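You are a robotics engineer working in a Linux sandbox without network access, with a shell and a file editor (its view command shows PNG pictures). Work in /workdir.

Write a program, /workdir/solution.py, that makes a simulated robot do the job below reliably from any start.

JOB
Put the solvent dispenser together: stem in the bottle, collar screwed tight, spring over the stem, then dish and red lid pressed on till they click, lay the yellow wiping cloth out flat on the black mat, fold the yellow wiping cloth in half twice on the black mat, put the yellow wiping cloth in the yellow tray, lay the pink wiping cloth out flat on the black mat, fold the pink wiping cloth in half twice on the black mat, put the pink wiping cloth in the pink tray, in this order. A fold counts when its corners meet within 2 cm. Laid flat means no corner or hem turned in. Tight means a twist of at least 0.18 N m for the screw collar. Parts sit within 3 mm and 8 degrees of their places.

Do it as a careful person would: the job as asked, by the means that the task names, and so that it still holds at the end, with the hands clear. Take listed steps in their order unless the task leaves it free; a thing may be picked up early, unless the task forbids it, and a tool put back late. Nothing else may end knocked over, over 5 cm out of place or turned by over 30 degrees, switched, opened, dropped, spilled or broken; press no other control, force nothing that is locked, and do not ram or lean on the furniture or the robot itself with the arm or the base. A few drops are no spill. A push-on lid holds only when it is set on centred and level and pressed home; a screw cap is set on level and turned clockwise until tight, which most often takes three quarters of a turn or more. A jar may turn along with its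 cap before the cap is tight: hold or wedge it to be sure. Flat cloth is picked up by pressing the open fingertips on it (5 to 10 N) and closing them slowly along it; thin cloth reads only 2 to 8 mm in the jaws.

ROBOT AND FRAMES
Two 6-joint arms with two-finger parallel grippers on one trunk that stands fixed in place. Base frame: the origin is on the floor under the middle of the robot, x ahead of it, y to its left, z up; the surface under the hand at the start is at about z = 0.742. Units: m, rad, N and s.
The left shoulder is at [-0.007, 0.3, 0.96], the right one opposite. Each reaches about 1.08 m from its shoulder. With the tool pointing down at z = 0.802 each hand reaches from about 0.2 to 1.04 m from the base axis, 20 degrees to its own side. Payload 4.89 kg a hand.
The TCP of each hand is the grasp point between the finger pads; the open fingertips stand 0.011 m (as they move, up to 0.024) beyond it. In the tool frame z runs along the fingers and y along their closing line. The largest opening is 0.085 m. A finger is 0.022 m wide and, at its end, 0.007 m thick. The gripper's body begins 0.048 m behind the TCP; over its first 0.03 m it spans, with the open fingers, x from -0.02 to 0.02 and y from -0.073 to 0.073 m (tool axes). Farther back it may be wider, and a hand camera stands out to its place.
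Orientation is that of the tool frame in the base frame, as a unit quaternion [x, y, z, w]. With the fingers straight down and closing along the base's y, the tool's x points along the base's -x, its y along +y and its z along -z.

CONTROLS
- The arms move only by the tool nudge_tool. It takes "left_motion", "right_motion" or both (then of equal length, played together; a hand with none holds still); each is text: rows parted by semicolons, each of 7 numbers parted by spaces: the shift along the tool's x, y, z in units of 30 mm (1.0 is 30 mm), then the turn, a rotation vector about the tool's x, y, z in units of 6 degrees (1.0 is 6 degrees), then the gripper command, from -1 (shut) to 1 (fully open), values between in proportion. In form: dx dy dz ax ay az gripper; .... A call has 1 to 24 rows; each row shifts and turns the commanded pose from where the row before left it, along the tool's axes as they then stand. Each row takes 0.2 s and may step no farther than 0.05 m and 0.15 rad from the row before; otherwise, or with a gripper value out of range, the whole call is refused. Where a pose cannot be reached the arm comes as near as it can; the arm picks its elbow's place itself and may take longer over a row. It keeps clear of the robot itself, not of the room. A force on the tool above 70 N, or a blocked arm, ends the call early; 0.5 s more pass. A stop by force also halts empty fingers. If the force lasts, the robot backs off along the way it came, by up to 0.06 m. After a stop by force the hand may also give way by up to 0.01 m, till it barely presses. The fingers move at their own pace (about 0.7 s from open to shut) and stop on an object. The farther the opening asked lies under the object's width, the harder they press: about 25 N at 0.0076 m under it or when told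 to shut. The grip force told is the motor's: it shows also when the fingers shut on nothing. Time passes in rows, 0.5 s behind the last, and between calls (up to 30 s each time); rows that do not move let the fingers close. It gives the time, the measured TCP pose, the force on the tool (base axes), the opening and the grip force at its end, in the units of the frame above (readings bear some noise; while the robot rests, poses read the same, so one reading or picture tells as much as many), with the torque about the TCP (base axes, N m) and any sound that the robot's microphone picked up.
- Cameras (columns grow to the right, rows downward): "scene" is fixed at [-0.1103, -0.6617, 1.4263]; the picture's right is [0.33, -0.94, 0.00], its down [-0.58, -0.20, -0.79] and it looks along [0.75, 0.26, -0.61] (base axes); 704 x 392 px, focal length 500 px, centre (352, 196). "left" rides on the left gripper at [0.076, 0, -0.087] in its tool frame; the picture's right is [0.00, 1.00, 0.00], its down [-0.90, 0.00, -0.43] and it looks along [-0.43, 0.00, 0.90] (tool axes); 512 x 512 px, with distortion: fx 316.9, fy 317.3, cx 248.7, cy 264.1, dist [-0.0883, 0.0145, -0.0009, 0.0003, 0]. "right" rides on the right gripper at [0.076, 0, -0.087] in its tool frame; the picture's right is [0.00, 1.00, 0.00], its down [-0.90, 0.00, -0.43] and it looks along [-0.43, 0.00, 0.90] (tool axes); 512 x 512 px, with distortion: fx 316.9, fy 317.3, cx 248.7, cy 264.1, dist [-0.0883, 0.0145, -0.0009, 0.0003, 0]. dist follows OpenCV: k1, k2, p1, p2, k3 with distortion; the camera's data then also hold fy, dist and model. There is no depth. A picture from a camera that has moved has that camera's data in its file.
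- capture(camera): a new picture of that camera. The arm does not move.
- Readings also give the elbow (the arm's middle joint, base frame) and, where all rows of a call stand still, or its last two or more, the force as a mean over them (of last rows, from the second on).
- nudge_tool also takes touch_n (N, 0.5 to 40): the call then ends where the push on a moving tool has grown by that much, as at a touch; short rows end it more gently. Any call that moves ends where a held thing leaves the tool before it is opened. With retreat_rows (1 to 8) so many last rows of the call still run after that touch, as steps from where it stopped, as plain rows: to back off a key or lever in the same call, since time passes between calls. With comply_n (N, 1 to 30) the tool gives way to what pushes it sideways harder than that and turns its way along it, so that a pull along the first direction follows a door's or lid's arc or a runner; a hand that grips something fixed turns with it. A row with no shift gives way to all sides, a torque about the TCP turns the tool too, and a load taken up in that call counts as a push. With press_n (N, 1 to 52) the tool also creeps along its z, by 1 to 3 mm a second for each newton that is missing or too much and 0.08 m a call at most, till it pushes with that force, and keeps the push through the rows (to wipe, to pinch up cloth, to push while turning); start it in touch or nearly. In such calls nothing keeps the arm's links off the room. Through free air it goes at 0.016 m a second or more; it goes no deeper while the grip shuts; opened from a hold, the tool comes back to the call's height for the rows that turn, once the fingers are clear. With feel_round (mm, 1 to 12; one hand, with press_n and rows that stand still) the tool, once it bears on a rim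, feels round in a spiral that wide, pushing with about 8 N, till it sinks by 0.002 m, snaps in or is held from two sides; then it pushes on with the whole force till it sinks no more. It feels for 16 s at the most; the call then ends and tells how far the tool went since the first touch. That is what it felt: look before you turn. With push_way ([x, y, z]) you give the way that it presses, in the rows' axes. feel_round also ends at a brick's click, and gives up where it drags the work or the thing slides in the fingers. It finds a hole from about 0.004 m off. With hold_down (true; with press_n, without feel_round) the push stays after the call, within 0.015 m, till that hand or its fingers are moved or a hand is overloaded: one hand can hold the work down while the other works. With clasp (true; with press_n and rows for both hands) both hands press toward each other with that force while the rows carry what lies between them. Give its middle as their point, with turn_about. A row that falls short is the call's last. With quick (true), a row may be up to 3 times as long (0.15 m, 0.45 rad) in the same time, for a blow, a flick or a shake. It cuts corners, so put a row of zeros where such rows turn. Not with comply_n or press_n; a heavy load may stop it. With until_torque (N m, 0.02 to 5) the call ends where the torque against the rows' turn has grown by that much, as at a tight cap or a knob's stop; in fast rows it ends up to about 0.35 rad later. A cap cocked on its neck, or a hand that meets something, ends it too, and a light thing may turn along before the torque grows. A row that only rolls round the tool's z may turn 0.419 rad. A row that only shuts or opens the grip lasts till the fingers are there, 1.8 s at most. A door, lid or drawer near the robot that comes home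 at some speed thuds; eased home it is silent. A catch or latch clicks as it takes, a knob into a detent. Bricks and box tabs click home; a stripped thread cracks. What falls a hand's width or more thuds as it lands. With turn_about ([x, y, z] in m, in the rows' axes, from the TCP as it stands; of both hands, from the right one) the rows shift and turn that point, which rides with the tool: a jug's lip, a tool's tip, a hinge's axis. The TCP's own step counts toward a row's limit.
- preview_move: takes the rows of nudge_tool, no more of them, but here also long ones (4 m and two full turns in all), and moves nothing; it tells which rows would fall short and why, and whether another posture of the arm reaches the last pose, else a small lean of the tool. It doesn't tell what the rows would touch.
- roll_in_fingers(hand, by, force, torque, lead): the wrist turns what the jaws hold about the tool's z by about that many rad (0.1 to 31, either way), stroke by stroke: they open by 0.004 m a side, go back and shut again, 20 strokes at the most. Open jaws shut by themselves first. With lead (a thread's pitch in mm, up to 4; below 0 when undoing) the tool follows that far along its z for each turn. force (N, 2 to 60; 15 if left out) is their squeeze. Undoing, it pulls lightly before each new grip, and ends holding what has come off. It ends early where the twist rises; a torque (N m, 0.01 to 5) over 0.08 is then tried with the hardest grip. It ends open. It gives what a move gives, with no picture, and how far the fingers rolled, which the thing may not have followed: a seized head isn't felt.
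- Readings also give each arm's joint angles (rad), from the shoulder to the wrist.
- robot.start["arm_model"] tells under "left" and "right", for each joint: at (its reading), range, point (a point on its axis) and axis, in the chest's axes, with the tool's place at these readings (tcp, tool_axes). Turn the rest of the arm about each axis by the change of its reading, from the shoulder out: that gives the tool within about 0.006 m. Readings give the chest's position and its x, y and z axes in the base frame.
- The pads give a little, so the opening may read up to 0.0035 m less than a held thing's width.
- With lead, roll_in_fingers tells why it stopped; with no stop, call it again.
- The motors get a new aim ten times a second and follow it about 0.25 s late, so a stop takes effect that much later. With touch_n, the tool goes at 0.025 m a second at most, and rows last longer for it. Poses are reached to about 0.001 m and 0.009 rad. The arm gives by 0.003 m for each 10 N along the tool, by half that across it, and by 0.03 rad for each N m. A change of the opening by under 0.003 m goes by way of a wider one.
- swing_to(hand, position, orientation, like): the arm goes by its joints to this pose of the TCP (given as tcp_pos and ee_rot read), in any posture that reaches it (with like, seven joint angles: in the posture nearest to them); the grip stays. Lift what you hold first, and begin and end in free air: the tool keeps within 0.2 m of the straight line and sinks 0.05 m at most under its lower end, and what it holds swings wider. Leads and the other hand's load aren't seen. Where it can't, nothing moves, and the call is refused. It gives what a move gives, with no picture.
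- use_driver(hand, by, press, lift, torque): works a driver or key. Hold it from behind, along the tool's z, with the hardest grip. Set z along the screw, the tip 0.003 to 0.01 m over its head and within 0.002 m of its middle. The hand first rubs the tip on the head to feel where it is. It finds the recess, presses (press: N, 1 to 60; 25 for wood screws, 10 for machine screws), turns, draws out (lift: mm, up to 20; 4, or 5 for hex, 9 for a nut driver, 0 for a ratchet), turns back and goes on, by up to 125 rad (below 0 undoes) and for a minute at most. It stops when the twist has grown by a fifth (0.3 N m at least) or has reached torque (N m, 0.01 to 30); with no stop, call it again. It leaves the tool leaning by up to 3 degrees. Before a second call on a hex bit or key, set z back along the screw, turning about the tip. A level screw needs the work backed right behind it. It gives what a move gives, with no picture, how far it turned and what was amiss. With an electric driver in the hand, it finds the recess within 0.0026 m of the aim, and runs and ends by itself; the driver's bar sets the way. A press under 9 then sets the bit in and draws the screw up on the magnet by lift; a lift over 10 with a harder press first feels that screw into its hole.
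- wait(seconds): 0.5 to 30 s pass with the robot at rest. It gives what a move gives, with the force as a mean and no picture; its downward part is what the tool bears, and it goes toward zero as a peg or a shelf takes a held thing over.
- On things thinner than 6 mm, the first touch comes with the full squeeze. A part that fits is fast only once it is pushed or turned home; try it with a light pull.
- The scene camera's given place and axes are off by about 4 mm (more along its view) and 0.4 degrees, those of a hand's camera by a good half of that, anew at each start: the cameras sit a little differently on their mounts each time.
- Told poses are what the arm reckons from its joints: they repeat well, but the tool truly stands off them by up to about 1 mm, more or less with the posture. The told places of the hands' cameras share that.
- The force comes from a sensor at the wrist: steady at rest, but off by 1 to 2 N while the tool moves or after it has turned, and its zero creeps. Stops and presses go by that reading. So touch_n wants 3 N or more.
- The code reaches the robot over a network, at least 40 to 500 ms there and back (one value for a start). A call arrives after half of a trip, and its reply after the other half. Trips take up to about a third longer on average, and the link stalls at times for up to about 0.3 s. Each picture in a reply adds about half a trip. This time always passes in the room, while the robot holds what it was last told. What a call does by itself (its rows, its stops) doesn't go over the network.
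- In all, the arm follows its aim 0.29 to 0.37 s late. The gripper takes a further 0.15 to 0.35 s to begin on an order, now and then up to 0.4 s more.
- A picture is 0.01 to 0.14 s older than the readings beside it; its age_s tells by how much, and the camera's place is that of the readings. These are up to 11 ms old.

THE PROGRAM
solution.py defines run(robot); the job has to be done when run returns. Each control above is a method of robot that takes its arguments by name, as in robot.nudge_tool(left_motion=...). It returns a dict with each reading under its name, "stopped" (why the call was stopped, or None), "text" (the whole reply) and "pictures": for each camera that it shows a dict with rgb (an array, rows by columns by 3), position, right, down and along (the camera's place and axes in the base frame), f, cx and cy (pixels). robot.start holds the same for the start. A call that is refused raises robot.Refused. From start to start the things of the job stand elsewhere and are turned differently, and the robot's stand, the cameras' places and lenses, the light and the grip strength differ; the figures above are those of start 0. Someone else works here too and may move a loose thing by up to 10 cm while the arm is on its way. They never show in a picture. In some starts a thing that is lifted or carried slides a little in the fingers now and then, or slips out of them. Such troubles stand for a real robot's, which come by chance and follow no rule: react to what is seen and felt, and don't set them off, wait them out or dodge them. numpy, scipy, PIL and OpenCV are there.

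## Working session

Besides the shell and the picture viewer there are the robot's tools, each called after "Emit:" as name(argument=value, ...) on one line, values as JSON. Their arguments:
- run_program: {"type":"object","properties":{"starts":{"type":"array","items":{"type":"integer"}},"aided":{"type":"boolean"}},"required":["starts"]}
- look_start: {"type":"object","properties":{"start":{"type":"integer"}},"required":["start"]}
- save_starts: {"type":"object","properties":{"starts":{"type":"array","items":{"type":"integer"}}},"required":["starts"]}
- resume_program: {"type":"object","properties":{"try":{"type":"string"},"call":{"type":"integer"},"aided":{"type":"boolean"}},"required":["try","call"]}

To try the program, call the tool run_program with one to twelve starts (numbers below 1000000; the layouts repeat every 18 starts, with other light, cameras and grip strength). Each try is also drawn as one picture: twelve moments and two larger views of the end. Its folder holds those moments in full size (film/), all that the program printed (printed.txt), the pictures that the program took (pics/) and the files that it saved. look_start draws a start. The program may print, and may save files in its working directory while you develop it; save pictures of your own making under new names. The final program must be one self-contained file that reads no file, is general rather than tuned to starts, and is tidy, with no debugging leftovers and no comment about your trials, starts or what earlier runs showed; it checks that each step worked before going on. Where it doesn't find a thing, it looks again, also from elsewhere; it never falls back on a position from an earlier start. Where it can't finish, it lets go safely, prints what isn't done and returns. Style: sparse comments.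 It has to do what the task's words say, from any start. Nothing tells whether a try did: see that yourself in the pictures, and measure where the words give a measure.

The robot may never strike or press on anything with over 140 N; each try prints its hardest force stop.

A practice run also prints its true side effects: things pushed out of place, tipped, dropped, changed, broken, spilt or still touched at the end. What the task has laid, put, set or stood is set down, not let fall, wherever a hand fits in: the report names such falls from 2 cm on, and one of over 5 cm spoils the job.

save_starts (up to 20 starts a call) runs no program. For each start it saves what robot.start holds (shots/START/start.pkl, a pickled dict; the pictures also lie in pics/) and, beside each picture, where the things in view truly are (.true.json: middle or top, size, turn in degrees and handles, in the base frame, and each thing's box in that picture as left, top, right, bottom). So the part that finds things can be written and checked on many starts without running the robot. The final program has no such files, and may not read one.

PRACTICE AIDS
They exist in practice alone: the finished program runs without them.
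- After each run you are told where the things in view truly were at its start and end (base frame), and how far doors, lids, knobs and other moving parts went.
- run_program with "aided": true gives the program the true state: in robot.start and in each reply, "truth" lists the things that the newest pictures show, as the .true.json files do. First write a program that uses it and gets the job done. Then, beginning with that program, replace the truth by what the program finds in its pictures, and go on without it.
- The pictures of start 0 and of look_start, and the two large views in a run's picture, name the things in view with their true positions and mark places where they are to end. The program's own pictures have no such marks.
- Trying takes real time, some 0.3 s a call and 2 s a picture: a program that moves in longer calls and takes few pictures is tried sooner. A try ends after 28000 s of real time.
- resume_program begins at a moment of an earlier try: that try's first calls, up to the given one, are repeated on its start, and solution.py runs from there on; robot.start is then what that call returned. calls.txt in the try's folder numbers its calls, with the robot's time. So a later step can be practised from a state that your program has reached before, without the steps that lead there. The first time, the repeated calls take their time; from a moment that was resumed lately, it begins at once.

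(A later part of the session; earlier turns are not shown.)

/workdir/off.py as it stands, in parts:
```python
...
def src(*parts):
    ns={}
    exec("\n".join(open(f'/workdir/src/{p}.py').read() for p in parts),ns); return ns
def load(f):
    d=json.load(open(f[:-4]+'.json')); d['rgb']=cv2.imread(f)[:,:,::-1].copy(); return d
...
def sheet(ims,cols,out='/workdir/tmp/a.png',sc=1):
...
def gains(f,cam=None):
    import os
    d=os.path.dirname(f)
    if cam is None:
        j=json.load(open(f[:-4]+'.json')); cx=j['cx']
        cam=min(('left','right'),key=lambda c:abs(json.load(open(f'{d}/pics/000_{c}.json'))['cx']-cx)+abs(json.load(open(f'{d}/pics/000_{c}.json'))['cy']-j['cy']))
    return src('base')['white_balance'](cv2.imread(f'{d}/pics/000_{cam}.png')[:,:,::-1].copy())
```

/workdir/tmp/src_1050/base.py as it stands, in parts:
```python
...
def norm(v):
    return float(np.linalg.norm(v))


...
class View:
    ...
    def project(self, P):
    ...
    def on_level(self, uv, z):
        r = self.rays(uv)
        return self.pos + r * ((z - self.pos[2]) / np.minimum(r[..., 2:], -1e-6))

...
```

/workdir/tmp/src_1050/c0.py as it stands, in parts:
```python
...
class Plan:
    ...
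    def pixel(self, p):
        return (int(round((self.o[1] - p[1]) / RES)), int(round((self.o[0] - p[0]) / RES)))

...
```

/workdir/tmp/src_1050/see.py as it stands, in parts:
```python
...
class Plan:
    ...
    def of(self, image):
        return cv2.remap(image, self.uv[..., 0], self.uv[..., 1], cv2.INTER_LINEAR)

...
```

```bash
cd /workdir; cat src/see.py; cat src/x14.py src/x13.py src/x4.py src/cdbg.py src/dbg.py
```

```text
def ramp(x, lo, hi):
    return np.clip((x - lo) / (hi - lo), 0, 1)


class Shades:
    """How much each pixel of a picture looks like each material, from 0 to 1."""

    def __init__(self, rgb):
        f = cv2.GaussianBlur(rgb.astype(np.float32), (0, 0), 0.7)
        r, g, b = f[..., 0] + 4, f[..., 1] + 4, f[..., 2] + 4
        light = (r + g + b) / 3
        green = (g - np.maximum(r, b)) / light
        upper = np.s_[:290]
        table = (green[upper] > 0.09) & (light[upper] > 70)
        level = np.percentile(light[upper][table], 70) if table.mean() > 0.03 else 2.6 * np.median(light[upper])
        self.light = light / level
        spread = (f.max(-1) - f.min(-1)) / (f.max(-1) + 15)
        plain = ramp(spread, 0.3, 0.2) * ramp((g - (r + b) / 2) / light, 0.15, 0.07)
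        self.table = ramp(green, 0.04, 0.1)
        self.metal = plain * ramp(self.light, 0.45, 0.65)
        self.black = plain * ramp(self.light, 0.6, 0.48)
        self.white = plain * ramp(self.light, 0.8, 1.0)
        self.grey = plain * ramp(self.light, 0.9, 0.75) * ramp(self.light, 0.25, 0.35)
        self.deep = -np.log(self.light).astype(np.float32)
        self.warm = (r - g) / level
        self.red = ramp((r - np.maximum(g, b)) / r, 0.42, 0.6) * ramp(self.light, 0.2, 0.35)
        self.bronze = ramp((g - b) / r, 0.1, 0.3) * ramp(g / r, 0.84, 0.74) * ramp(g / r, 0.35, 0.45)
        self.yellow = ramp((np.minimum(r, g) - b) / r, 0.15, 0.45) * ramp(g / r, 1.15, 1.03)
        self.pink = ramp((r - g) / r, 0.08, 0.22) * ramp((b - g) / r, 0.0, 0.06)


class Plan:
    """A square of a level plane as a map: x runs up, y to the left."""

    def __init__(self, view, centre, half, z, cell):
        n = int(2 * half / cell) + 1
        self.view, self.cell, self.z = view, cell, z
        self.corner = vec(centre[0] + half, centre[1] + half)
        self.P = self.world(np.stack(np.meshgrid(np.arange(n), np.arange(n)), -1))
        self.uv = view.project(self.P).astype(np.float32)
        self.seen = self.of(view.free) > 0.99

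    def of(self, image):
        return cv2.remap(image, self.uv[..., 0], self.uv[..., 1], cv2.INTER_LINEAR)

    def world(self, ji):
        ji = np.asarray(ji, float)
        x, y = self.corner[0] - ji[..., 1] * self.cell, self.corner[1] - ji[..., 0] * self.cell
        return np.stack([x, y, np.full(x.shape, self.z)], -1)

    def pixel(self, p):
        p = np.asarray(p, float)
        return np.stack([self.corner[1] - p[..., 1], self.corner[0] - p[..., 0]], -1) / self.cell

    def ring(self, image, inner, outer):
        """The mean of a map over a ring round each of its points."""
        n = int(outer / self.cell) + 1
        d = np.hypot(*np.ogrid[-n:n + 1, -n:n + 1]) * self.cell
        k = np.clip((outer - d) / self.cell + 0.5, 0, 1)
        if inner:
            k *= np.clip((d - inner) / self.cell + 0.5, 0, 1)
        return cv2.filter2D(image.astype(np.float32), -1, k / k.sum(), borderType=cv2.BORDER_CONSTANT)

    def behind(self, towers):
        """Where upright cylinders (centre, radius, top) hide the plane."""
        mask = np.zeros(self.seen.shape, np.uint8)
        eye = self.view.pos
        for centre, radius, top in towers:
            for z in np.linspace(TABLE_Z, top, 14):
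                k = (eye[2] - self.z) / (eye[2] - z)
                j, i = self.pixel(eye + k * (at(centre, z) - eye))
                cv2.circle(mask, (round(j), round(i)), round(k * radius / self.cell), 1, -1)
        return mask > 0

    def best(self, score):
        i, j = np.unravel_index(np.argmax(score), score.shape)
        return self.P[i, j].copy(), float(score[i, j])


def edge_fit(view, centre, edges, span=0.004):
    """Shifts a centre till circles round it lie on edges: (image, radius, top z, height of the wall, cap)."""
    a = np.arange(60) * math.pi / 30
    out = np.stack([np.cos(a), np.sin(a), 0 * a], -1)
    far = out @ (centre - view.pos) > 0
    for reach in (span, span / 6):
        g = np.linspace(-reach, reach, 17)
        tries = at(centre, 0) + np.stack(np.meshgrid(g, g, [0]), -1).reshape(-1, 1, 3)
        score = 0
        for image, radius, top, wall, cap in edges:
            P = tries + np.where(far, top, top - wall)[:, None] * UP
            step = view.sample(image, P + out * (radius - 0.001)) - view.sample(image, P + out * (radius + 0.001))
            score = score + np.clip(step / cap, -1, 1).mean(1)
        weight = np.exp((score - score.max()) / 0.01)
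        centre = at(weight @ tries[:, 0] / weight.sum(), centre[2])
    return centre, float(score.max())


PARTS = {"collar": (0.0195, 0.018), "spring": (0.009, 0.017), "dish": (0.021, 0.019), "lid": (0.0235, 0.016)}
NECK_Z = 0.832
POST_Z = 0.825
STEM_SHAPE = ((-0.057, -0.028, 0.006), (-0.028, -0.026, 0.015), (-0.026, -0.005, 0.0105), (-0.005, 0.005, 0.007),
              (0.005, 0.057, 0.003))
STEM_SLOPE = math.radians(8)


def find_mat(view):
    plan = Plan(view, view.pos + vec(0.2, 0, 0), 0.45, MAT_Z, 0.002)
    s = view.shades
    dark = ((plan.of(s.light + s.table + s.yellow + s.pink) < 0.62) & plan.seen).astype(np.uint8)
    dark = cv2.morphologyEx(dark, cv2.MORPH_OPEN, np.ones((5, 5)))
    for c in sorted(cv2.findContours(dark, cv2.RETR_LIST, cv2.CHAIN_APPROX_NONE)[0], key=cv2.contourArea)[::-1][:5]:
        filled = cv2.drawContours(np.zeros_like(dark), [c], 0, 1, -1)
        filled = cv2.morphologyEx(filled, cv2.MORPH_OPEN, np.ones((41, 41)))
        if filled.any():
            middle, size, _ = cv2.minAreaRect(cv2.findNonZero(filled))
            if all(abs(side * plan.cell - MAT_SIDE) < 0.03 for side in size):
                return plan.world(middle)
    return None


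def find_wall(view, mat):
    """Where the table ends behind the mat, if the picture shows it."""
    plan = Plan(view, mat + vec(0.4, 0, 0), 0.2, TABLE_Z, 0.002)
    seen = plan.seen.sum(1)
    table = (plan.of(view.shades.table) * plan.seen).sum(1) > 0.4 * np.maximum(seen, 40)
    last = np.argmax(table)
    return plan.P[last, 0, 0] if last > 5 and seen[last - 5] > 40 else None


def find_bottle(view, near, half):
    plan = Plan(view, near, half, NECK_Z - 0.004, 0.001)
    s = view.shades
    white = plan.of(s.white) * plan.seen
    deep = plan.of(np.clip(s.deep, -0.3, 0.9))
    score = plan.ring(white, 0.0115, 0.02) * np.clip(plan.ring(deep, 0, 0.007) - plan.ring(deep, 0.0115, 0.015), 0, 0.6) / 0.6
    return plan.best(score)


def find_white(view, near, half):
    """Roughly where the bottle stands, whatever is on it."""
    plan = Plan(view, near, half + 0.04, 0.8, 0.002)
    white = plan.of(view.shades.metal) * plan.seen
    filled = np.maximum(white, 0.7 * plan.of(1 - view.shades.table) * plan.seen)
    return plan.best(plan.ring(white, 0.02, 0.028) + plan.ring(filled, 0, 0.02) - 1.5 * plan.ring(white, 0.04, 0.05))


def top_edges(view, fitted):
    """The circles by which the bottle is measured when these parts are on it."""
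    s = view.shades
    if "lid" in fitted:
        return [(s.warm, 0.0235, 0.879, 0.016, 0.5)]
    if "dish" in fitted:
        return [(1 - s.table, 0.021, 0.8755, 0, 0.8), (s.metal, 0.021, 0.8755, 0, 1.4)]
    if "collar" in fitted:
        return [(-s.light, 0.0195, 0.838, 0.018, 0.35)]
    if "stem" in fitted:
        return [(1 - s.table, 0.028, 0.813, 0.07, 0.8)]
    return [(-s.light, 0.011, NECK_Z, 0, 0.3)]


def find_post(view, near, half):
    plan = Plan(view, near, half, POST_Z, 0.001)
    s = view.shades
    deep = plan.of(np.clip(s.deep, 0, 2))
    hole = np.clip(plan.ring(deep, 0, 0.009) - plan.ring(deep, 0.012, 0.0145), 0, 0.6) / 0.6
    free = np.clip(2 * plan.ring(plan.of(s.table), 0.017, 0.021), 0, 1)
    return plan.best(plan.ring(plan.of(s.grey) * plan.seen, 0.0115, 0.0145) * hole * free)


def find_part(view, name, near, half, towers, floor=MAT_Z - 0.001):
    """The likeliest place of a round part, and how well it fits."""
    radius, height = PARTS[name]
    s = view.shades
    plan = Plan(view, near, half + 0.03, floor + height * (0.55 if name in ("spring", "lid") else 0.95), 0.001)
    seen = plan.seen & ~plan.behind(towers)
    image = plan.of({"collar": s.black, "spring": s.bronze, "dish": s.metal, "lid": s.red}[name])
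    inside = plan.ring(image * seen, 0.008 if name == "collar" else radius * 0.5 * (name == "spring"), radius - 0.001)
    outside = plan.ring(image * plan.seen, radius + 0.005, radius + 0.010)
    score = inside - outside
    if name == "collar":
        deep = plan.of(np.clip(s.deep, 0.7, 3))
        hole = plan.ring(deep, 0, 0.005) - plan.ring(deep, 0.008, 0.016)
        score = ramp(inside, 0.6, 0.95) * np.maximum(np.tanh((hole - 0.1) / 0.4), ramp(score, 0.5, 0.9))
    if name == "spring":
        score = 1.4 * inside - 2 * outside - 2 * plan.ring(plan.of(s.yellow), 0.015, 0.022)
    if name == "dish":
        score = inside * (1 - 1.5 * outside)
    return plan.best(score * (np.abs(plan.P - near)[..., :2].max(-1) <= half))


def refine_part(view, name, centre, floor):
    radius, height = PARTS[name]
    s, top = view.shades, floor + height
    edges = {"collar": [(s.deep, 0.0065, top, 0, 0.7), (1 - s.table, radius, top, height, 1)],
             "spring": [(s.warm, radius, top, height, 0.3)],
             "dish": [(s.metal, radius, top, 0, 1)],
             "lid": [(s.warm, radius, top, height, 0.6)]}[name]
    return edge_fit(view, centre, edges, 0.006)


def stem_marks():
    """Points (along, across) inside the stem's outline and beside it, with their weights."""
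    inside, outside = [], []
    for a, b, r in STEM_SHAPE:
        for s in np.arange(a + 0.001, b, 0.002):
            inside += [(s, k * (r - 0.0015)) for k in (-1, 0, 1)]
            outside += [(s, k * (r + 0.003)) for k in (-1, 1)]
    outside += [(e, k * 0.002) for e in (-0.060, -0.061, -0.062, 0.060, 0.061, 0.062) for k in (-1, 1)]
    return np.array(inside + outside), np.r_[[1 / len(inside)] * len(inside), [-1.2 / len(outside)] * len(outside)]


def find_stem(view, near, half, towers):
    """The middle of the lying stem, the bearing of its tip, and how well it fits."""
    plan = Plan(view, near, half + 0.06, 0.752, 0.002)
    shade = view.shades.metal * (0.6 + 0.4 * view.shades.white)
    image = plan.of(cv2.GaussianBlur(shade, (0, 0), 0.7)) * (plan.seen & ~plan.behind(towers))
    marks, weights = stem_marks()
    found = []
    for a in np.radians(np.arange(0, 360, 5)):
        offset = marks[:, :1] * heading(a) + marks[:, 1:] * heading(a + math.pi / 2)
        k = np.zeros((71, 71), np.float32)
        np.add.at(k, tuple(np.round(35 - offset[:, :2] / plan.cell).astype(int).T), weights)
        score = cv2.filter2D(image, -1, k, borderType=cv2.BORDER_CONSTANT)
        found.append(plan.best(score * (np.abs(plan.P - near)[..., :2].max(-1) <= half)) + (a,))
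    centre, _, a = max(found, key=lambda f: f[1])
    for reach, sweep in ((0.004, 0.07), (0.0012, 0.02)):
        g = np.linspace(-reach, reach, 9)
        tries = at(centre, 0.752) + np.stack(np.meshgrid(g, g, [0]), -1).reshape(-1, 1, 3)
        found = []
        for b in a + np.linspace(-sweep, sweep, 7):
            axis = heading(b) * math.cos(STEM_SLOPE) - UP * math.sin(STEM_SLOPE)
            score = view.sample(shade, tries + marks[:, :1] * axis + marks[:, 1:] * heading(b + math.pi / 2)) @ weights
            found.append((tries[np.argmax(score), 0], b, float(score.max())))
        centre, a, best = max(found, key=lambda f: f[2])
    return centre, wrap(a), best


def test_scoop(c, outline, side, lift, cap, press, travel=0.045):
    rig = c.rig
    nl, nr, fr, fl = outline.box()
    across = unit(nl + fl - nr - fr)
    edge, into = ((nr + fr) / 2, across) if side > 0 else ((nl + fl) / 2, -across)
    flat = down(bearing(across) - math.pi / 2)

    def pose(k, z):
        opening = travel * (1 - k)
        roll = min(cap, lift / (opening + 0.007))
        R = lean(flat, into, roll)
        pad = at(edge + into * (travel * k - 0.006), z + 0.007 * math.sin(roll))
        return pad + side * R[:, 1] * opening / 2 - R[:, 2] * tip_length(opening), R, opening

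    p, R, _ = pose(0, MAT_Z)
    rig.move("right", (p + UP * 0.07, R, travel), (p + UP * 0.015, R), (p + UP * 0.015, R), (p + UP * 0.015, R))
    t0, f0 = np.array(rig.now["right_torque"]), rig.force("right")
    rig.move("right", (p - UP * 0.004, R), step=0.005, touch_n=5)
    z = MAT_Z + rig.pose("right")[0][2] - p[2]
    info = ["touch %.1f" % (1000 * (z - MAT_Z))]
    for shares in ((0, 0, 0), (0.17, 0.33, 0.5), (0.67, 0.83, 1, 1, 1)):
        rig.move("right", *[pose(k, z) for k in shares], press_n=press)
        z += rig.pose("right")[0][2] - pose(shares[-1], z)[0][2]
        info.append("z%.1f T%.3f F%.1f r%.3f g%.1f|" % (1000 * (z - MAT_Z), side * (rig.now["right_torque"][0] - t0[0]), (rig.force("right") - f0)[2], angles(rig.pose("right")[1])[2], 1000 * rig.gap("right")))
    middle = at((nl + nr + fr + fl) / 4, MAT_Z)
    radius = norm(nl - nr) / 2 - travel + 0.006

    def on_arc(k):
        R = lean(flat, into, cap - 0.5 * k)
        tip = middle - into * radius * math.cos(k * math.pi) + UP * (0.8 * radius * math.sin(k * math.pi) + 0.004 + 0.011 * k)
        return tip - R[:, 2] * TIP, R

    rig.move("right", *[on_arc(k) for k in np.array((1, 2, 4, 6, 8, 8)) / 18])
    v = rig.look("right")
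    t = ctruth(rig, c.colour)
    keep(rig, "mid")
    save("mid", v.rgb)
    C = np.array(t["own_corners"]) if t else np.zeros((4, 3))
    C = C[np.argsort(C @ into)][:2]
    log("TEST", side, lift, cap, press, *info, "gap", rig.gap("right"), "corners", np.round(1000 * (C - c.tip("right")) * vec(1, side, 1)).astype(int).tolist(), rig.now["time_s"])
    rig.move("right", *[on_arc(k) for k in np.array((6, 4, 2, 1)) / 18])
    p, R = rig.pose("right")
    low = at(edge - into * 0.002, MAT_Z + 0.006) - R[:, 2] * TIP
    rig.move("right", (low, R), step=0.015)
    rig.move("right", *[(low - into * 0.016 * k, R, 0.03 * k) for k in (0.25, 0.5, 0.75, 1, 1)])
    c.rise(["right"], 0.03, 0.12)


def run(robot):
    rig = Rig(robot)
    n = variant(robot, 72)
    colour = ("yellow", "pink")[n % 2]
    plain = rig.call

    def call(name, **args):
        if rig.now["time_s"] > 400:
            raise SystemError
        return plain(name, **args)
    rig.call = call
    try:
        mat = find_the_mat(rig)
        log(colour, "mat", mat)
        d = Dispenser(rig, mat)
        d.survey(())
        d.calibrate()
        c = Cloth(rig, mat, colour, d.towers())
        c.folded = lambda centre, width, slack: Cloth.folded(c, centre, width, 0.03)
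        for attempt in range(4):
            try:
                c.locate_tray()
                o = c.fold_across(c.lay_flat(c.locate(mat + vec(0.06, 0.3, 0)) if attempt == 0 else c.locate(), 0))
                for i in range(12):
                    test_scoop(c, o, (1, -1)[i % 2], *((0.003, 0.14, 8), (0.003, 0.3, 16), (0.002, 0.14, 16), (0.0042, 0.2, 16))[(n // 2 + i + i // 4) % 4])
                    o = find_cloth(c.look(o.middle, 1.0), colour, o.middle, c.tray)
                    draw(rig, colour, o, "fold1")
                break
            except Trouble as t:
                log("TROUBLE", t, rig.now["time_s"])
                c.set_down()
    except (Trouble, SystemError) as t:
        log("FAILED", t)


def run(robot):
    rig = Rig(robot)
    colour = ("yellow", "pink")[variant(robot, 72) % 2]
    try:
        mat = find_the_mat(rig)
        log(colour, "mat", mat)
        rig.wall = mat[0] + 0.445
        Cloth(rig, mat, colour, [(mat + vec(0.24, 0, 0), 0.028, 0.88), (mat + vec(0.24, 0.1, 0), 0.015, POST_Z)]).put_away()
        log("DONE", rig.now["time_s"])
    except Trouble as t:
        log("FAILED", t)


def run(robot):
    rig = Rig(robot)
    try:
        Dispenser(rig, find_the_mat(rig)).assemble()
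        log("DONE")
    except Trouble as t:
        log("TROUBLE", t)


def ctruth(rig, colour):
    return truth(rig.shot, colour + " wiping cloth")


def draw(rig, colour, o, tag, marks=()):
    t = ctruth(rig, colour)
    keep(rig, tag)
    if t: log("  T", tag, t["own_corners"], t["lies_open"], t["top_z"], {k: v for k, v in t.items() if k not in ("name", "centre", "corners", "top_z", "own_corners", "lies_open", "box")} or "")
    if o is None: return
    pl = o.plan
    im = pl.of(pl.view.rgb).copy()
    px = lambda p: tuple(int(round(x)) for x in pl.pixel(p))
    for i, p, into, ang in o.corners():
        cv2.circle(im, px(p), 5, (0, 255, 255), 1); cv2.putText(im, "%d" % math.degrees(ang), px(p), 0, 0.5, (255, 255, 255), 1)
    for k, c in enumerate(t["own_corners"] if t else []):
        cv2.circle(im, px(c), 4, ((255, 0, 0), (0, 0, 255))[k % 2], -1)
    for m in marks: cv2.circle(im, px(m), 6, (0, 255, 0), 2)
    cv2.putText(im, "%.2f a%.2f" % (t["lies_open"] if t else -1, o.area / CLOTH_SIDE ** 2), (5, len(im) - 10), 0, 1, (255, 255, 255), 2)
    save(tag, im)


def scene(rig, colour, tag):
    r = rig.robot.capture(camera="scene")
    t = truth(r, colour + " wiping cloth")
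    if t: log("  S", tag, t["own_corners"], t["lies_open"], t["top_z"])
    save(tag, r["pictures"]["scene"]["rgb"])


def flip(rig, colour, v, tag, uv=None):
    t = ctruth(rig, colour)
    im = v.rgb.copy()
    for k, c in enumerate(t["own_corners"] if t else []):
        q = tuple(int(x) for x in v.project(c)); cv2.circle(im, q, 4, ((255, 0, 0), (0, 0, 255))[k % 2], -1)
    if uv is not None: cv2.circle(im, (int(uv[0]), int(uv[1])), 7, (0, 255, 255), 1)
    if t: log("  H", tag, t["own_corners"])
    save(tag, im[::-1, ::-1])


def corners_now(c, tag):
    t = truth(c.rig.now, c.colour + " wiping cloth")
    if not t: return log("  ?", tag)
    C = np.array(t["own_corners"])
    k = np.argmin(C[:, 2])
    D = C[:, None] - C
    log("  %-8s" % tag, np.round(1000 * (np.delete(C, k, 0) - C[k])).astype(int).tolist(), "spread %.0f/%.0f" % (1000 * np.linalg.norm(D[..., :2], axis=-1).max(), 1000 * np.linalg.norm(D, axis=-1).max()), "K", np.round(C[k], 3).tolist(), "top", t["top_z"], "open", t["lies_open"], "gap", c.rig.gap("right"))


def peek_tray(c, tag):
    v = c.look(c.tray.middle, 0.95)
    keep(c.rig, tag)
    save(tag, Plan(v, c.tray.middle, 0.11, 0.755, 0.0007).of(v.rgb))


def log(*a):
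    with open("log.txt", "a") as f:
        print(*[np.round(x, 4).tolist() if isinstance(x, (np.ndarray, float)) else x for x in a], file=f)


def show(rig, tag="", hand="right"):
    n = rig.now
    extra = {k: v for k, v in n.items() if not k.startswith(("left_", "right_", "chest", "right joints", "left joints", "stopped", "stops so", "hardest")) and k not in ("text", "time_s", "pictures", "truth", "arm_model")}
    log(tag, hand[0], "t", n["time_s"], "p", n[hand + "_tcp_pos"], "F", n[hand + "_ft_force"], "gap", n[hand + "_finger_gap"], (n["stopped"] or "")[:90], extra or "")


def truth(reply, name):
    for t in reply.get("truth", []):
        if t["name"] == name:
            return t


def variant(robot, n):
    return int(round(robot.start["pictures"]["scene"]["position"][0] * 1e4)) % n


_saved = [0]
def save(tag, im):
    _saved[0] += 1
    cv2.imwrite("v%02d_%s.png" % (_saved[0], tag), im[:, :, ::-1] if im.ndim == 3 else im)


import json
def shot(g, cam, tag):
    r = g.robot.capture(camera=cam)
    d = r["pictures"][cam]
    _saved[0] += 1
    name = "s%02d_%s" % (_saved[0], tag)
    cv2.imwrite(name + ".png", d["rgb"][:, :, ::-1])
    meta = {k: (v.tolist() if isinstance(v, np.ndarray) else v) for k, v in d.items() if k != "rgb"}
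    meta["truth"] = r.get("truth", [])
    if cam in HANDS:
        meta["tcp"], meta["tool"] = [x.tolist() for x in g.pose(cam)]
        meta["gap"] = g.gap(cam)
    json.dump(meta, open(name + ".json", "w"), default=str)
    return View(d), r


def tell(rig, tag, h="right"):
    n = rig.now
    log(tag, n["time_s"], n[h + "_tcp_pos"], "yaw %.2f" % angles(rig.pose(h)[1])[0], "F", n[h + "_ft_force"], "Tz", n[h + "_torque"][2], "gap", n[h + "_finger_gap"], ("STOP" + n["stopped"].split(":")[1][:28] if n["stopped"] and ":" in n["stopped"] else n["stopped"] or ""), [l[:120] for l in n["text"].split("\n") if not l.startswith(("left", "right", "time", "chest", "stopped"))] or "")


def things(rig, *names):
    r = rig.robot.capture(camera="scene")
    log("   ", [(t["name"].split()[-1], t.get("centre"), t.get("yaw"), t.get("tilt")) for t in r.get("truth", []) if any(k in t["name"] for k in names)])


def keep(g, tag):
    cam, d = next(iter(g.shot["pictures"].items()))
    _saved[0] += 1
    name = "s%02d_%s" % (_saved[0], tag)
    cv2.imwrite(name + ".png", d["rgb"][:, :, ::-1])
    meta = {k: (v.tolist() if isinstance(v, np.ndarray) else v) for k, v in d.items() if k != "rgb"}
    meta["truth"] = g.shot.get("truth", [])
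    meta["tcp"], meta["tool"] = [x.tolist() for x in g.pose(cam)]
    meta["position"] = (np.array(d["position"]) - g.pose(cam)[1] @ g.bias[cam]).tolist()
    meta["gap"] = g.gap(cam)
    json.dump(meta, open(name + ".json", "w"), default=str)


_plain = Rig.call
def _traced(self, name, **args):
    n = _plain(self, name, **args)
    with open("trace.txt", "a") as f:
        for h in HANDS:
            if h + "_motion" in args or args.get("hand") == h:
                opts = {k: v for k, v in args.items() if "motion" not in k and k not in ("hand", "push_way")}
                print(n["time_s"], h[0], "n%d" % (args.get(h + "_motion", "").count(";") + 1), n[h + "_tcp_pos"], np.round(angles(self.pose(h)[1]), 2).tolist(), "F", n[h + "_ft_force"], "Tz", n[h + "_torque"][2], "gap", n[h + "_finger_gap"], n[h + "_grip_force"], opts or "",
                      (n["stopped"] or "").split(":")[-1][:45], [l[:200] for l in n["text"].split("\n") if not l.startswith(("left_", "right_", "right joints", "left joints", "time", "chest", "stopped"))] or "", file=f)
    return n
Rig.call = _traced


def inhand(rig, name):
    p, R = rig.pose("right")
    for t in rig.shot.get("truth", []):
        if name in t["name"] and "centre" in t:
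            log("inhand", name, (np.array(t["centre"]) - p) @ R, t.get("tilt"))
```

```bash
cd /workdir; cat z10.py; cat off.py; ls runs | grep -E "03[01]"; grep -h -A3 "T fold1" runs/03[01]*/log.txt | grep -E "T fold1|misfit" | head -20
```

```text
import sys,glob,re,os
from off import *
b,size,cols=sys.argv[1],int(sys.argv[2]),int(sys.argv[3]); tags=sys.argv[4:]
ims=[]
for r in sorted(glob.glob(f'runs/{b}*'),key=lambda s:(s[:8],int(s.split('start')[1]))):
    for f in sorted(glob.glob(r+'/v*.png'),key=lambda f:int(re.search(r'/v(\d+)',f).group(1))):
        if f.split('_')[-1][:-4] in tags:
            a=cv2.imread(f)[:,:,::-1]
            if a.shape[0]==a.shape[1] and a.shape[0]>550:
                c=int(os.environ.get('C',120)); a=a[c:-c,c:-c].copy()
            a=cv2.resize(a,(size,size),interpolation=cv2.INTER_AREA)
            cv2.putText(a,r.split('start')[1]+' '+os.path.basename(f)[1:-4],(2,12),0,.42,(0,255,255),1)
            ims.append(a)
sheet(ims,cols)
import json,glob,sys,cv2,numpy as np
def src(*parts):
    ns={}
    exec("\n".join(open(f'/workdir/src/{p}.py').read() for p in parts),ns); return ns
def load(f):
    d=json.load(open(f[:-4]+'.json')); d['rgb']=cv2.imread(f)[:,:,::-1].copy(); return d
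def tr(d,name):
    for t in d.get('truth',[]):
        if t['name']==name: return t
def sheet(ims,cols,out='/workdir/tmp/a.png',sc=1):
    H=max(a.shape[0] for a in ims);W=max(a.shape[1] for a in ims)
    M=np.zeros(((len(ims)+cols-1)//cols*H,cols*W,3),np.uint8)
    for i,a in enumerate(ims):
        if a.ndim==2: a=np.dstack([a]*3)
        M[i//cols*H:i//cols*H+a.shape[0],i%cols*W:i%cols*W+a.shape[1]]=a
    if sc!=1: M=cv2.resize(M,None,fx=sc,fy=sc,interpolation=cv2.INTER_AREA if sc<1 else cv2.INTER_CUBIC)
    cv2.imwrite(out,M[:,:,::-1])

def gains(f,cam=None):
    import os
    d=os.path.dirname(f)
    if cam is None:
        j=json.load(open(f[:-4]+'.json')); cx=j['cx']
        cam=min(('left','right'),key=lambda c:abs(json.load(open(f'{d}/pics/000_{c}.json'))['cx']-cx)+abs(json.load(open(f'{d}/pics/000_{c}.json'))['cy']-j['cy']))
    return src('base')['white_balance'](cv2.imread(f'{d}/pics/000_{cam}.png')[:,:,::-1].copy())
030_start427
030_start445
030_start450
030_start463
030_start468
030_start481
030_start486
030_start499
030_start504
030_start517
030_start522
030_start540
031_start535
031_start553
031_start558
031_start571
031_start576
031_start589
031_start594
031_start607
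031_start612
031_start625
031_start630
031_start648
  T fold1 [[0.567, -0.333, 0.745], [0.571, -0.334, 0.747], [0.563, -0.609, 0.743], [0.558, -0.607, 0.743]] 0.49 0.754 
misfit short [-1.0, 5.0, 4.0, 1.0] long [5.0, 5.0] dent 0 area 1.0199 True
  T fold1 [[0.567, -0.333, 0.745], [0.571, -0.334, 0.747], [0.555, -0.608, 0.743], [0.549, -0.601, 0.743]] 0.47 0.76 
misfit short [6.0, 25.0, 4.0, 1.0] long [-1.0, 5.0] dent 15 area 0.9716 True
  T fold1 [[0.611, -0.277, 0.743], [0.611, -0.292, 0.743], [0.603, -0.565, 0.745], [0.615, -0.551, 0.749]] 0.52 0.755 
misfit short [-0.0, 5.0, 3.0, 2.0] long [13.0, 5.0] dent 0 area 1.0381 True
  T fold1 [[0.563, -0.61, 0.753], [0.571, -0.332, 0.748], [0.566, -0.331, 0.746], [0.536, -0.592, 0.752]] 0.49 0.761 
misfit short [2.0, 7.0, -4.0, -0.0] long [8.0, 4.0] dent 1 area 1.0239 True
  T fold1 [[0.615, -0.561, 0.746], [0.617, -0.553, 0.746], [0.61, -0.278, 0.748], [0.617, -0.284, 0.749]] 0.49 0.759 
misfit short [7.0, 11.0, 1.0, 4.0] long [7.0, 2.0] dent 0 area 0.9915 True
  T fold1 [[0.606, -0.549, 0.746], [0.608, -0.542, 0.745], [0.61, -0.278, 0.748], [0.617, -0.284, 0.749]] 0.46 0.763 
misfit short [25.0, 20.0, 15.0, 3.0] long [-5.0, 4.0] dent 3 area 0.931 True
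  T fold1 [[0.565, -0.331, 0.745], [0.567, -0.338, 0.745], [0.559, -0.615, 0.744], [0.565, -0.608, 0.743]] 0.51 0.758 
misfit short [3.0, 16.0, -4.0, 4.0] long [7.0, 4.0] dent 1 area 1.0026 True
  T fold1 [[0.569, -0.331, 0.748], [0.566, -0.336, 0.743], [0.556, -0.613, 0.746], [0.565, -0.607, 0.743]] 0.5 0.756 
misfit short [-1.0, 3.0, 4.0, 1.0] long [6.0, 4.0] dent 2 area 1.0079 True
  T fold1 [[0.569, -0.331, 0.748], [0.566, -0.336, 0.743], [0.543, -0.605, 0.754], [0.555, -0.605, 0.745]] 0.48 0.759 
misfit short [0.0, 17.0, 5.0, -1.0] long [5.0, 4.0] dent 14 area 0.9768 True
  T fold1 [[0.617, -0.562, 0.748], [0.617, -0.285, 0.743], [0.618, -0.283, 0.755], [0.62, -0.555, 0.75]] 0.5 0.756 
misfit short [0.0, 5.0, -2.0, 2.0] long [7.0, 3.0] dent 0 area 1.0207 True
```

```bash
cd /workdir; grep -h TEST runs/031*/log.txt | sed -e 's/touch.*| gap/gap/' | cut -c1-130
```

```text
TEST 1 0.003 0.14 8 gap 0.0056 corners [[54, -12, 4], [65, -6, 7]] 176.4
TEST -1 0.003 0.3 16 gap 0.0085 corners [[62, -25, 0], [66, -25, 0]] 198.8
TEST 1 0.002 0.14 16 gap 0.0041 corners [[46, -23, 9], [61, -16, 9]] 217.4
TEST -1 0.0042 0.2 16 gap 0.0085 corners [[63, -121, -76], [67, -13, -6]] 237.9
TEST 1 0.003 0.3 16 gap 0.0104 corners [[52, -19, 6], [65, -13, 5]] 255.8
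TEST -1 0.002 0.14 16 gap 0.0033 corners [[62, -9, 15], [51, -9, 13]] 274.9
TEST 1 0.0042 0.2 16 gap 0.0037 corners [[56, -28, 8], [56, -21, 8]] 293.4
TEST -1 0.003 0.14 8 gap 0.0041 corners [[60, -13, -1], [64, -12, -3]] 311.9
TEST 1 0.002 0.14 16 gap 0.0044 corners [[56, -18, 10], [60, -17, 21]] 330.9
TEST -1 0.0042 0.2 16 gap 0.0048 corners [[66, -12, 1], [60, -12, 1]] 349.5
TEST 1 0.003 0.14 8 gap 0.0044 corners [[55, -30, 8], [54, -15, 6]] 370.3
TEST -1 0.003 0.3 16 gap 0.0059 corners [[63, -15, 5], [67, -14, 4]] 389.4
TEST 1 0.003 0.3 16 gap 0.0041 corners [[59, -26, 15], [43, -6, 14]] 214.7
TEST -1 0.002 0.14 16 gap 0.0104 corners [[58, -127, -86], [49, -29, -7]] 237.2
TEST 1 0.0042 0.2 16 gap 0.0104 corners [[44, -121, -77], [67, -8, 13]] 258.1
TEST -1 0.003 0.14 8 gap 0.0043 corners [[52, -36, -10], [49, -33, -4]] 279.1
TEST 1 0.002 0.14 16 gap 0.0049 corners [[64, -13, 15], [40, -8, 13]] 300.6
TEST -1 0.0042 0.2 16 gap 0.0052 corners [[48, -38, -16], [48, -35, -9]] 322.2
TEST 1 0.003 0.14 8 gap 0.0049 corners [[65, -10, 11], [39, -10, 15]] 343.7
TEST -1 0.003 0.3 16 gap 0.0052 corners [[52, -31, -7], [58, -28, -10]] 364.6
TEST 1 0.0042 0.2 16 gap 0.0043 corners [[65, -9, 13], [38, -10, 16]] 385.5
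TEST 1 0.002 0.14 16 gap 0.0048 corners [[51, -28, 3], [57, -27, 13]] 356.3
TEST -1 0.0042 0.2 16 gap 0.002 corners [[51, -117, -85], [68, 14, 11]] 376.1
TEST 1 0.003 0.14 8 gap 0.0072 corners [[56, -27, 4], [60, -25, 14]] 395.6
TEST 1 0.002 0.14 16 gap 0.0035 corners [[40, -17, 19], [56, -14, 31]] 359.2
TEST -1 0.0042 0.2 16 gap 0.0035 corners [[46, -11, 18], [58, -6, 22]] 381.3
TEST 1 0.002 0.14 16 gap 0.0059 corners [[43, -31, 0], [53, -30, -2]] 400.8
TEST 1 0.003 0.3 16 gap 0.0025 corners [[47, -29, 10], [60, -15, 12]] 386.2
TEST 1 0.0042 0.2 16 gap 0.006 corners [[47, -31, -4], [49, -29, -5]] 325.8
TEST -1 0.003 0.14 8 gap 0.0036 corners [[48, -29, 9], [37, -27, 20]] 344.6
TEST 1 0.003 0.3 16 gap 0.0068 corners [[50, -32, -7], [50, -30, -8]] 363.9
TEST -1 0.002 0.14 16 gap 0.0052 corners [[45, -24, 31], [41, -21, 27]] 383.3
TEST 1 0.003 0.14 8 gap 0.0015 corners [[53, -116, -80], [47, -34, 9]] 191.8
TEST -1 0.003 0.3 16 gap 0.0025 corners [[59, -16, 6], [50, -15, 6]] 214.5
TEST 1 0.002 0.14 16 gap 0.0071 corners [[42, -37, 10], [49, -36, 7]] 236.5
TEST -1 0.0042 0.2 16 gap 0.0025 corners [[54, -9, 8], [56, 3, 29]] 260.1
TEST 1 0.003 0.3 16 gap 0.004 corners [[35, -41, -1], [44, -40, 2]] 280.9
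TEST -1 0.002 0.14 16 gap 0.0031 corners [[52, -7, 24], [9, 41, 21]] 304.5
TEST 1 0.0042 0.2 16 gap 0.0056 corners [[36, -39, -1], [50, -37, 4]] 326.0
TEST -1 0.003 0.14 8 gap 0.0031 corners [[48, 23, 11], [-3, 33, 10]] 347.1
TEST 1 0.002 0.14 16 gap 0.0077 corners [[43, -35, -2], [58, -31, -2]] 368.9
TEST -1 0.0042 0.2 16 gap 0.0025 corners [[64, 1, 15], [64, 11, 2]] 390.1
```

```bash
cd /workdir; cat > z12.py <<'E'
from off import *
fs=sorted(glob.glob('runs/031_start535/s*_mid.png'),key=lambda f:int(f.split('/s')[-1].split('_')[0]))[:4]+sorted(glob.glob('runs/031_start553/s*_mid.png'),key=lambda f:int(f.split('/s')[-1].split('_')[0]))[:4]
ims=[]
for f in fs:
    d=load(f); ims.append(d['rgb'])
sheet(ims,4,sc=0.7)
E
python3 z12.py; cat > z13.py <<'E'
from off import *
ns=src('base','see','csee','dbg')
ims=[]
for f in sorted(glob.glob('runs/030*/s*_end.png')+glob.glob('runs/030*/s*_fold2.png'),key=lambda f:(f.split('/')[1],int(f.split('/s')[-1].split('_')[0]))):
    d=load(f); v=ns['View'](d,gains(f,'right'))
    ts=[t for t in d['truth'] if 'wiping' in t['name'] and t['lies_open']<0.35]
    t=min(ts,key=lambda t:np.linalg.norm(np.array(t['centre'][:2])-v.pos[:2]))
    C=np.array(t['own_corners']); K=C[np.argmin(C[:,2])]
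    pl=ns['Plan'](v,K+np.array([-0.025,-0.025,0]),0.05,0.752,0.0004)
    im=pl.of(v.rgb).copy()
    for c in C:
        q=v.on_level(v.project(c),0.752); cv2.circle(im,tuple(int(x) for x in pl.pixel(q)),2,(0,0,255),-1)
    D=C[:,None]-C
    cv2.putText(im,f.split('start')[1][:3]+f[-9:-4]+" %.0f/%.0f"%(1000*np.linalg.norm(D[...,:2],axis=-1).max(),1000*np.linalg.norm(D,axis=-1).max()),(2,240),0,.5,(0,255,255),1)
    ims.append(im)
sheet(ims,6,out='tmp/b.png')
E
python3 z13.py
```

```text
Traceback (most recent call last):
  File "/workdir/z13.py", line 2, in <module>
    ns=src('base','see','csee','dbg')
  File "/workdir/off.py", line 4, in src
    exec("\n".join(open(f'/workdir/src/{p}.py').read() for p in parts),ns); return ns
    ~~~~^^^^^^^^^^^^^^^^^^^^^^^^^^^^^^^^^^^^^^^^^^^^^^^^^^^^^^^^^^^^^^^^^^
  File "<string>", line 649, in <module>
NameError: name 'Rig' is not defined
```

View /workdir/tmp/a.png

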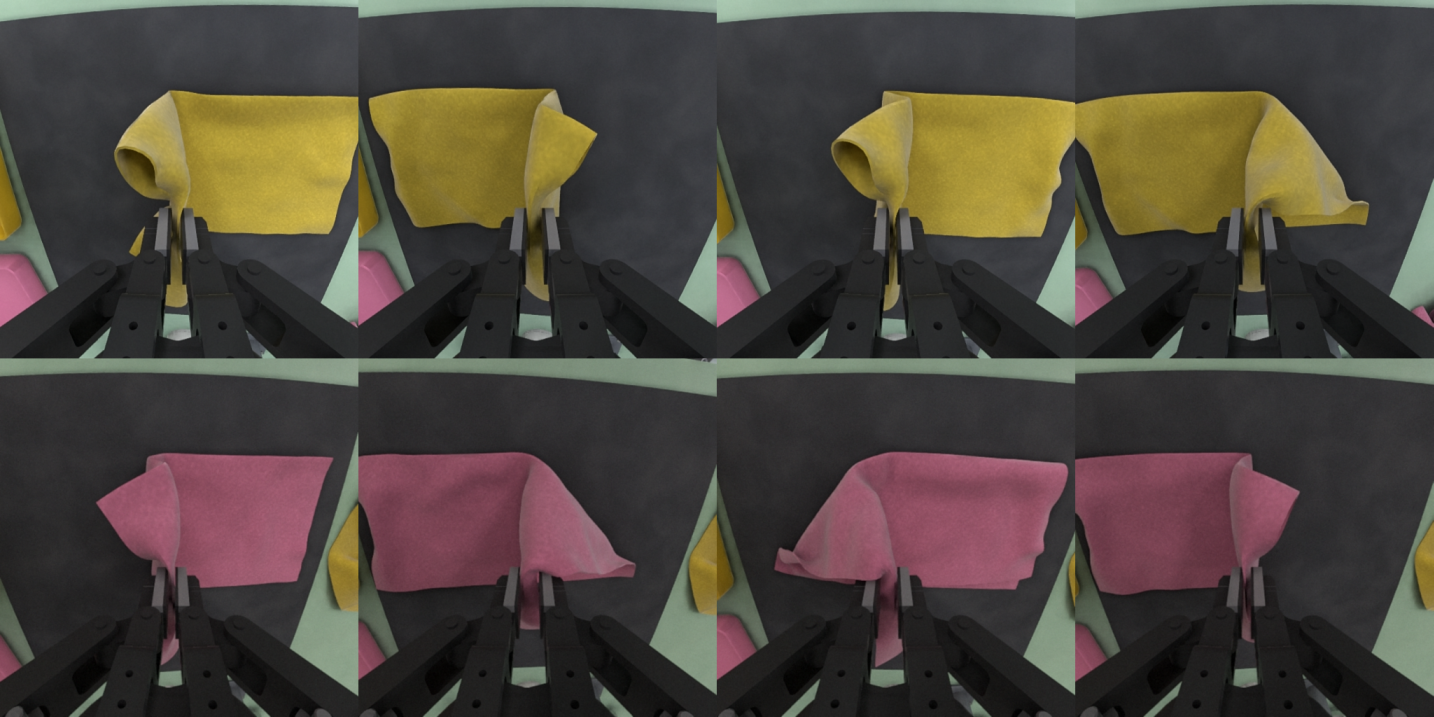

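View /workdir/tmp/b.png

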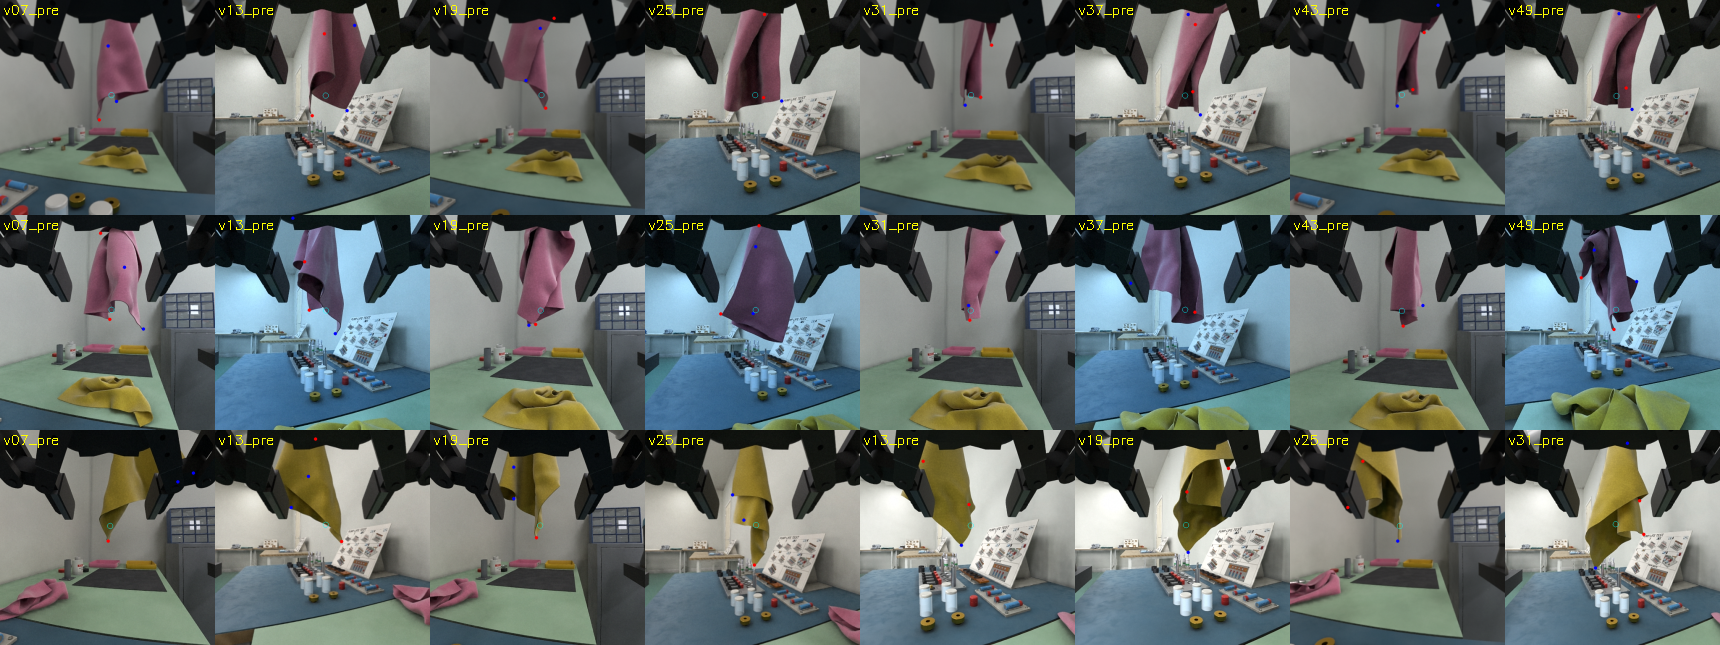

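```bash
cd /workdir; sed -i "s/src('base','see','csee','dbg')/src('base','see','csee','rig','dbg')/" z13.py; python3 z13.py
```

```text
(no output)
```

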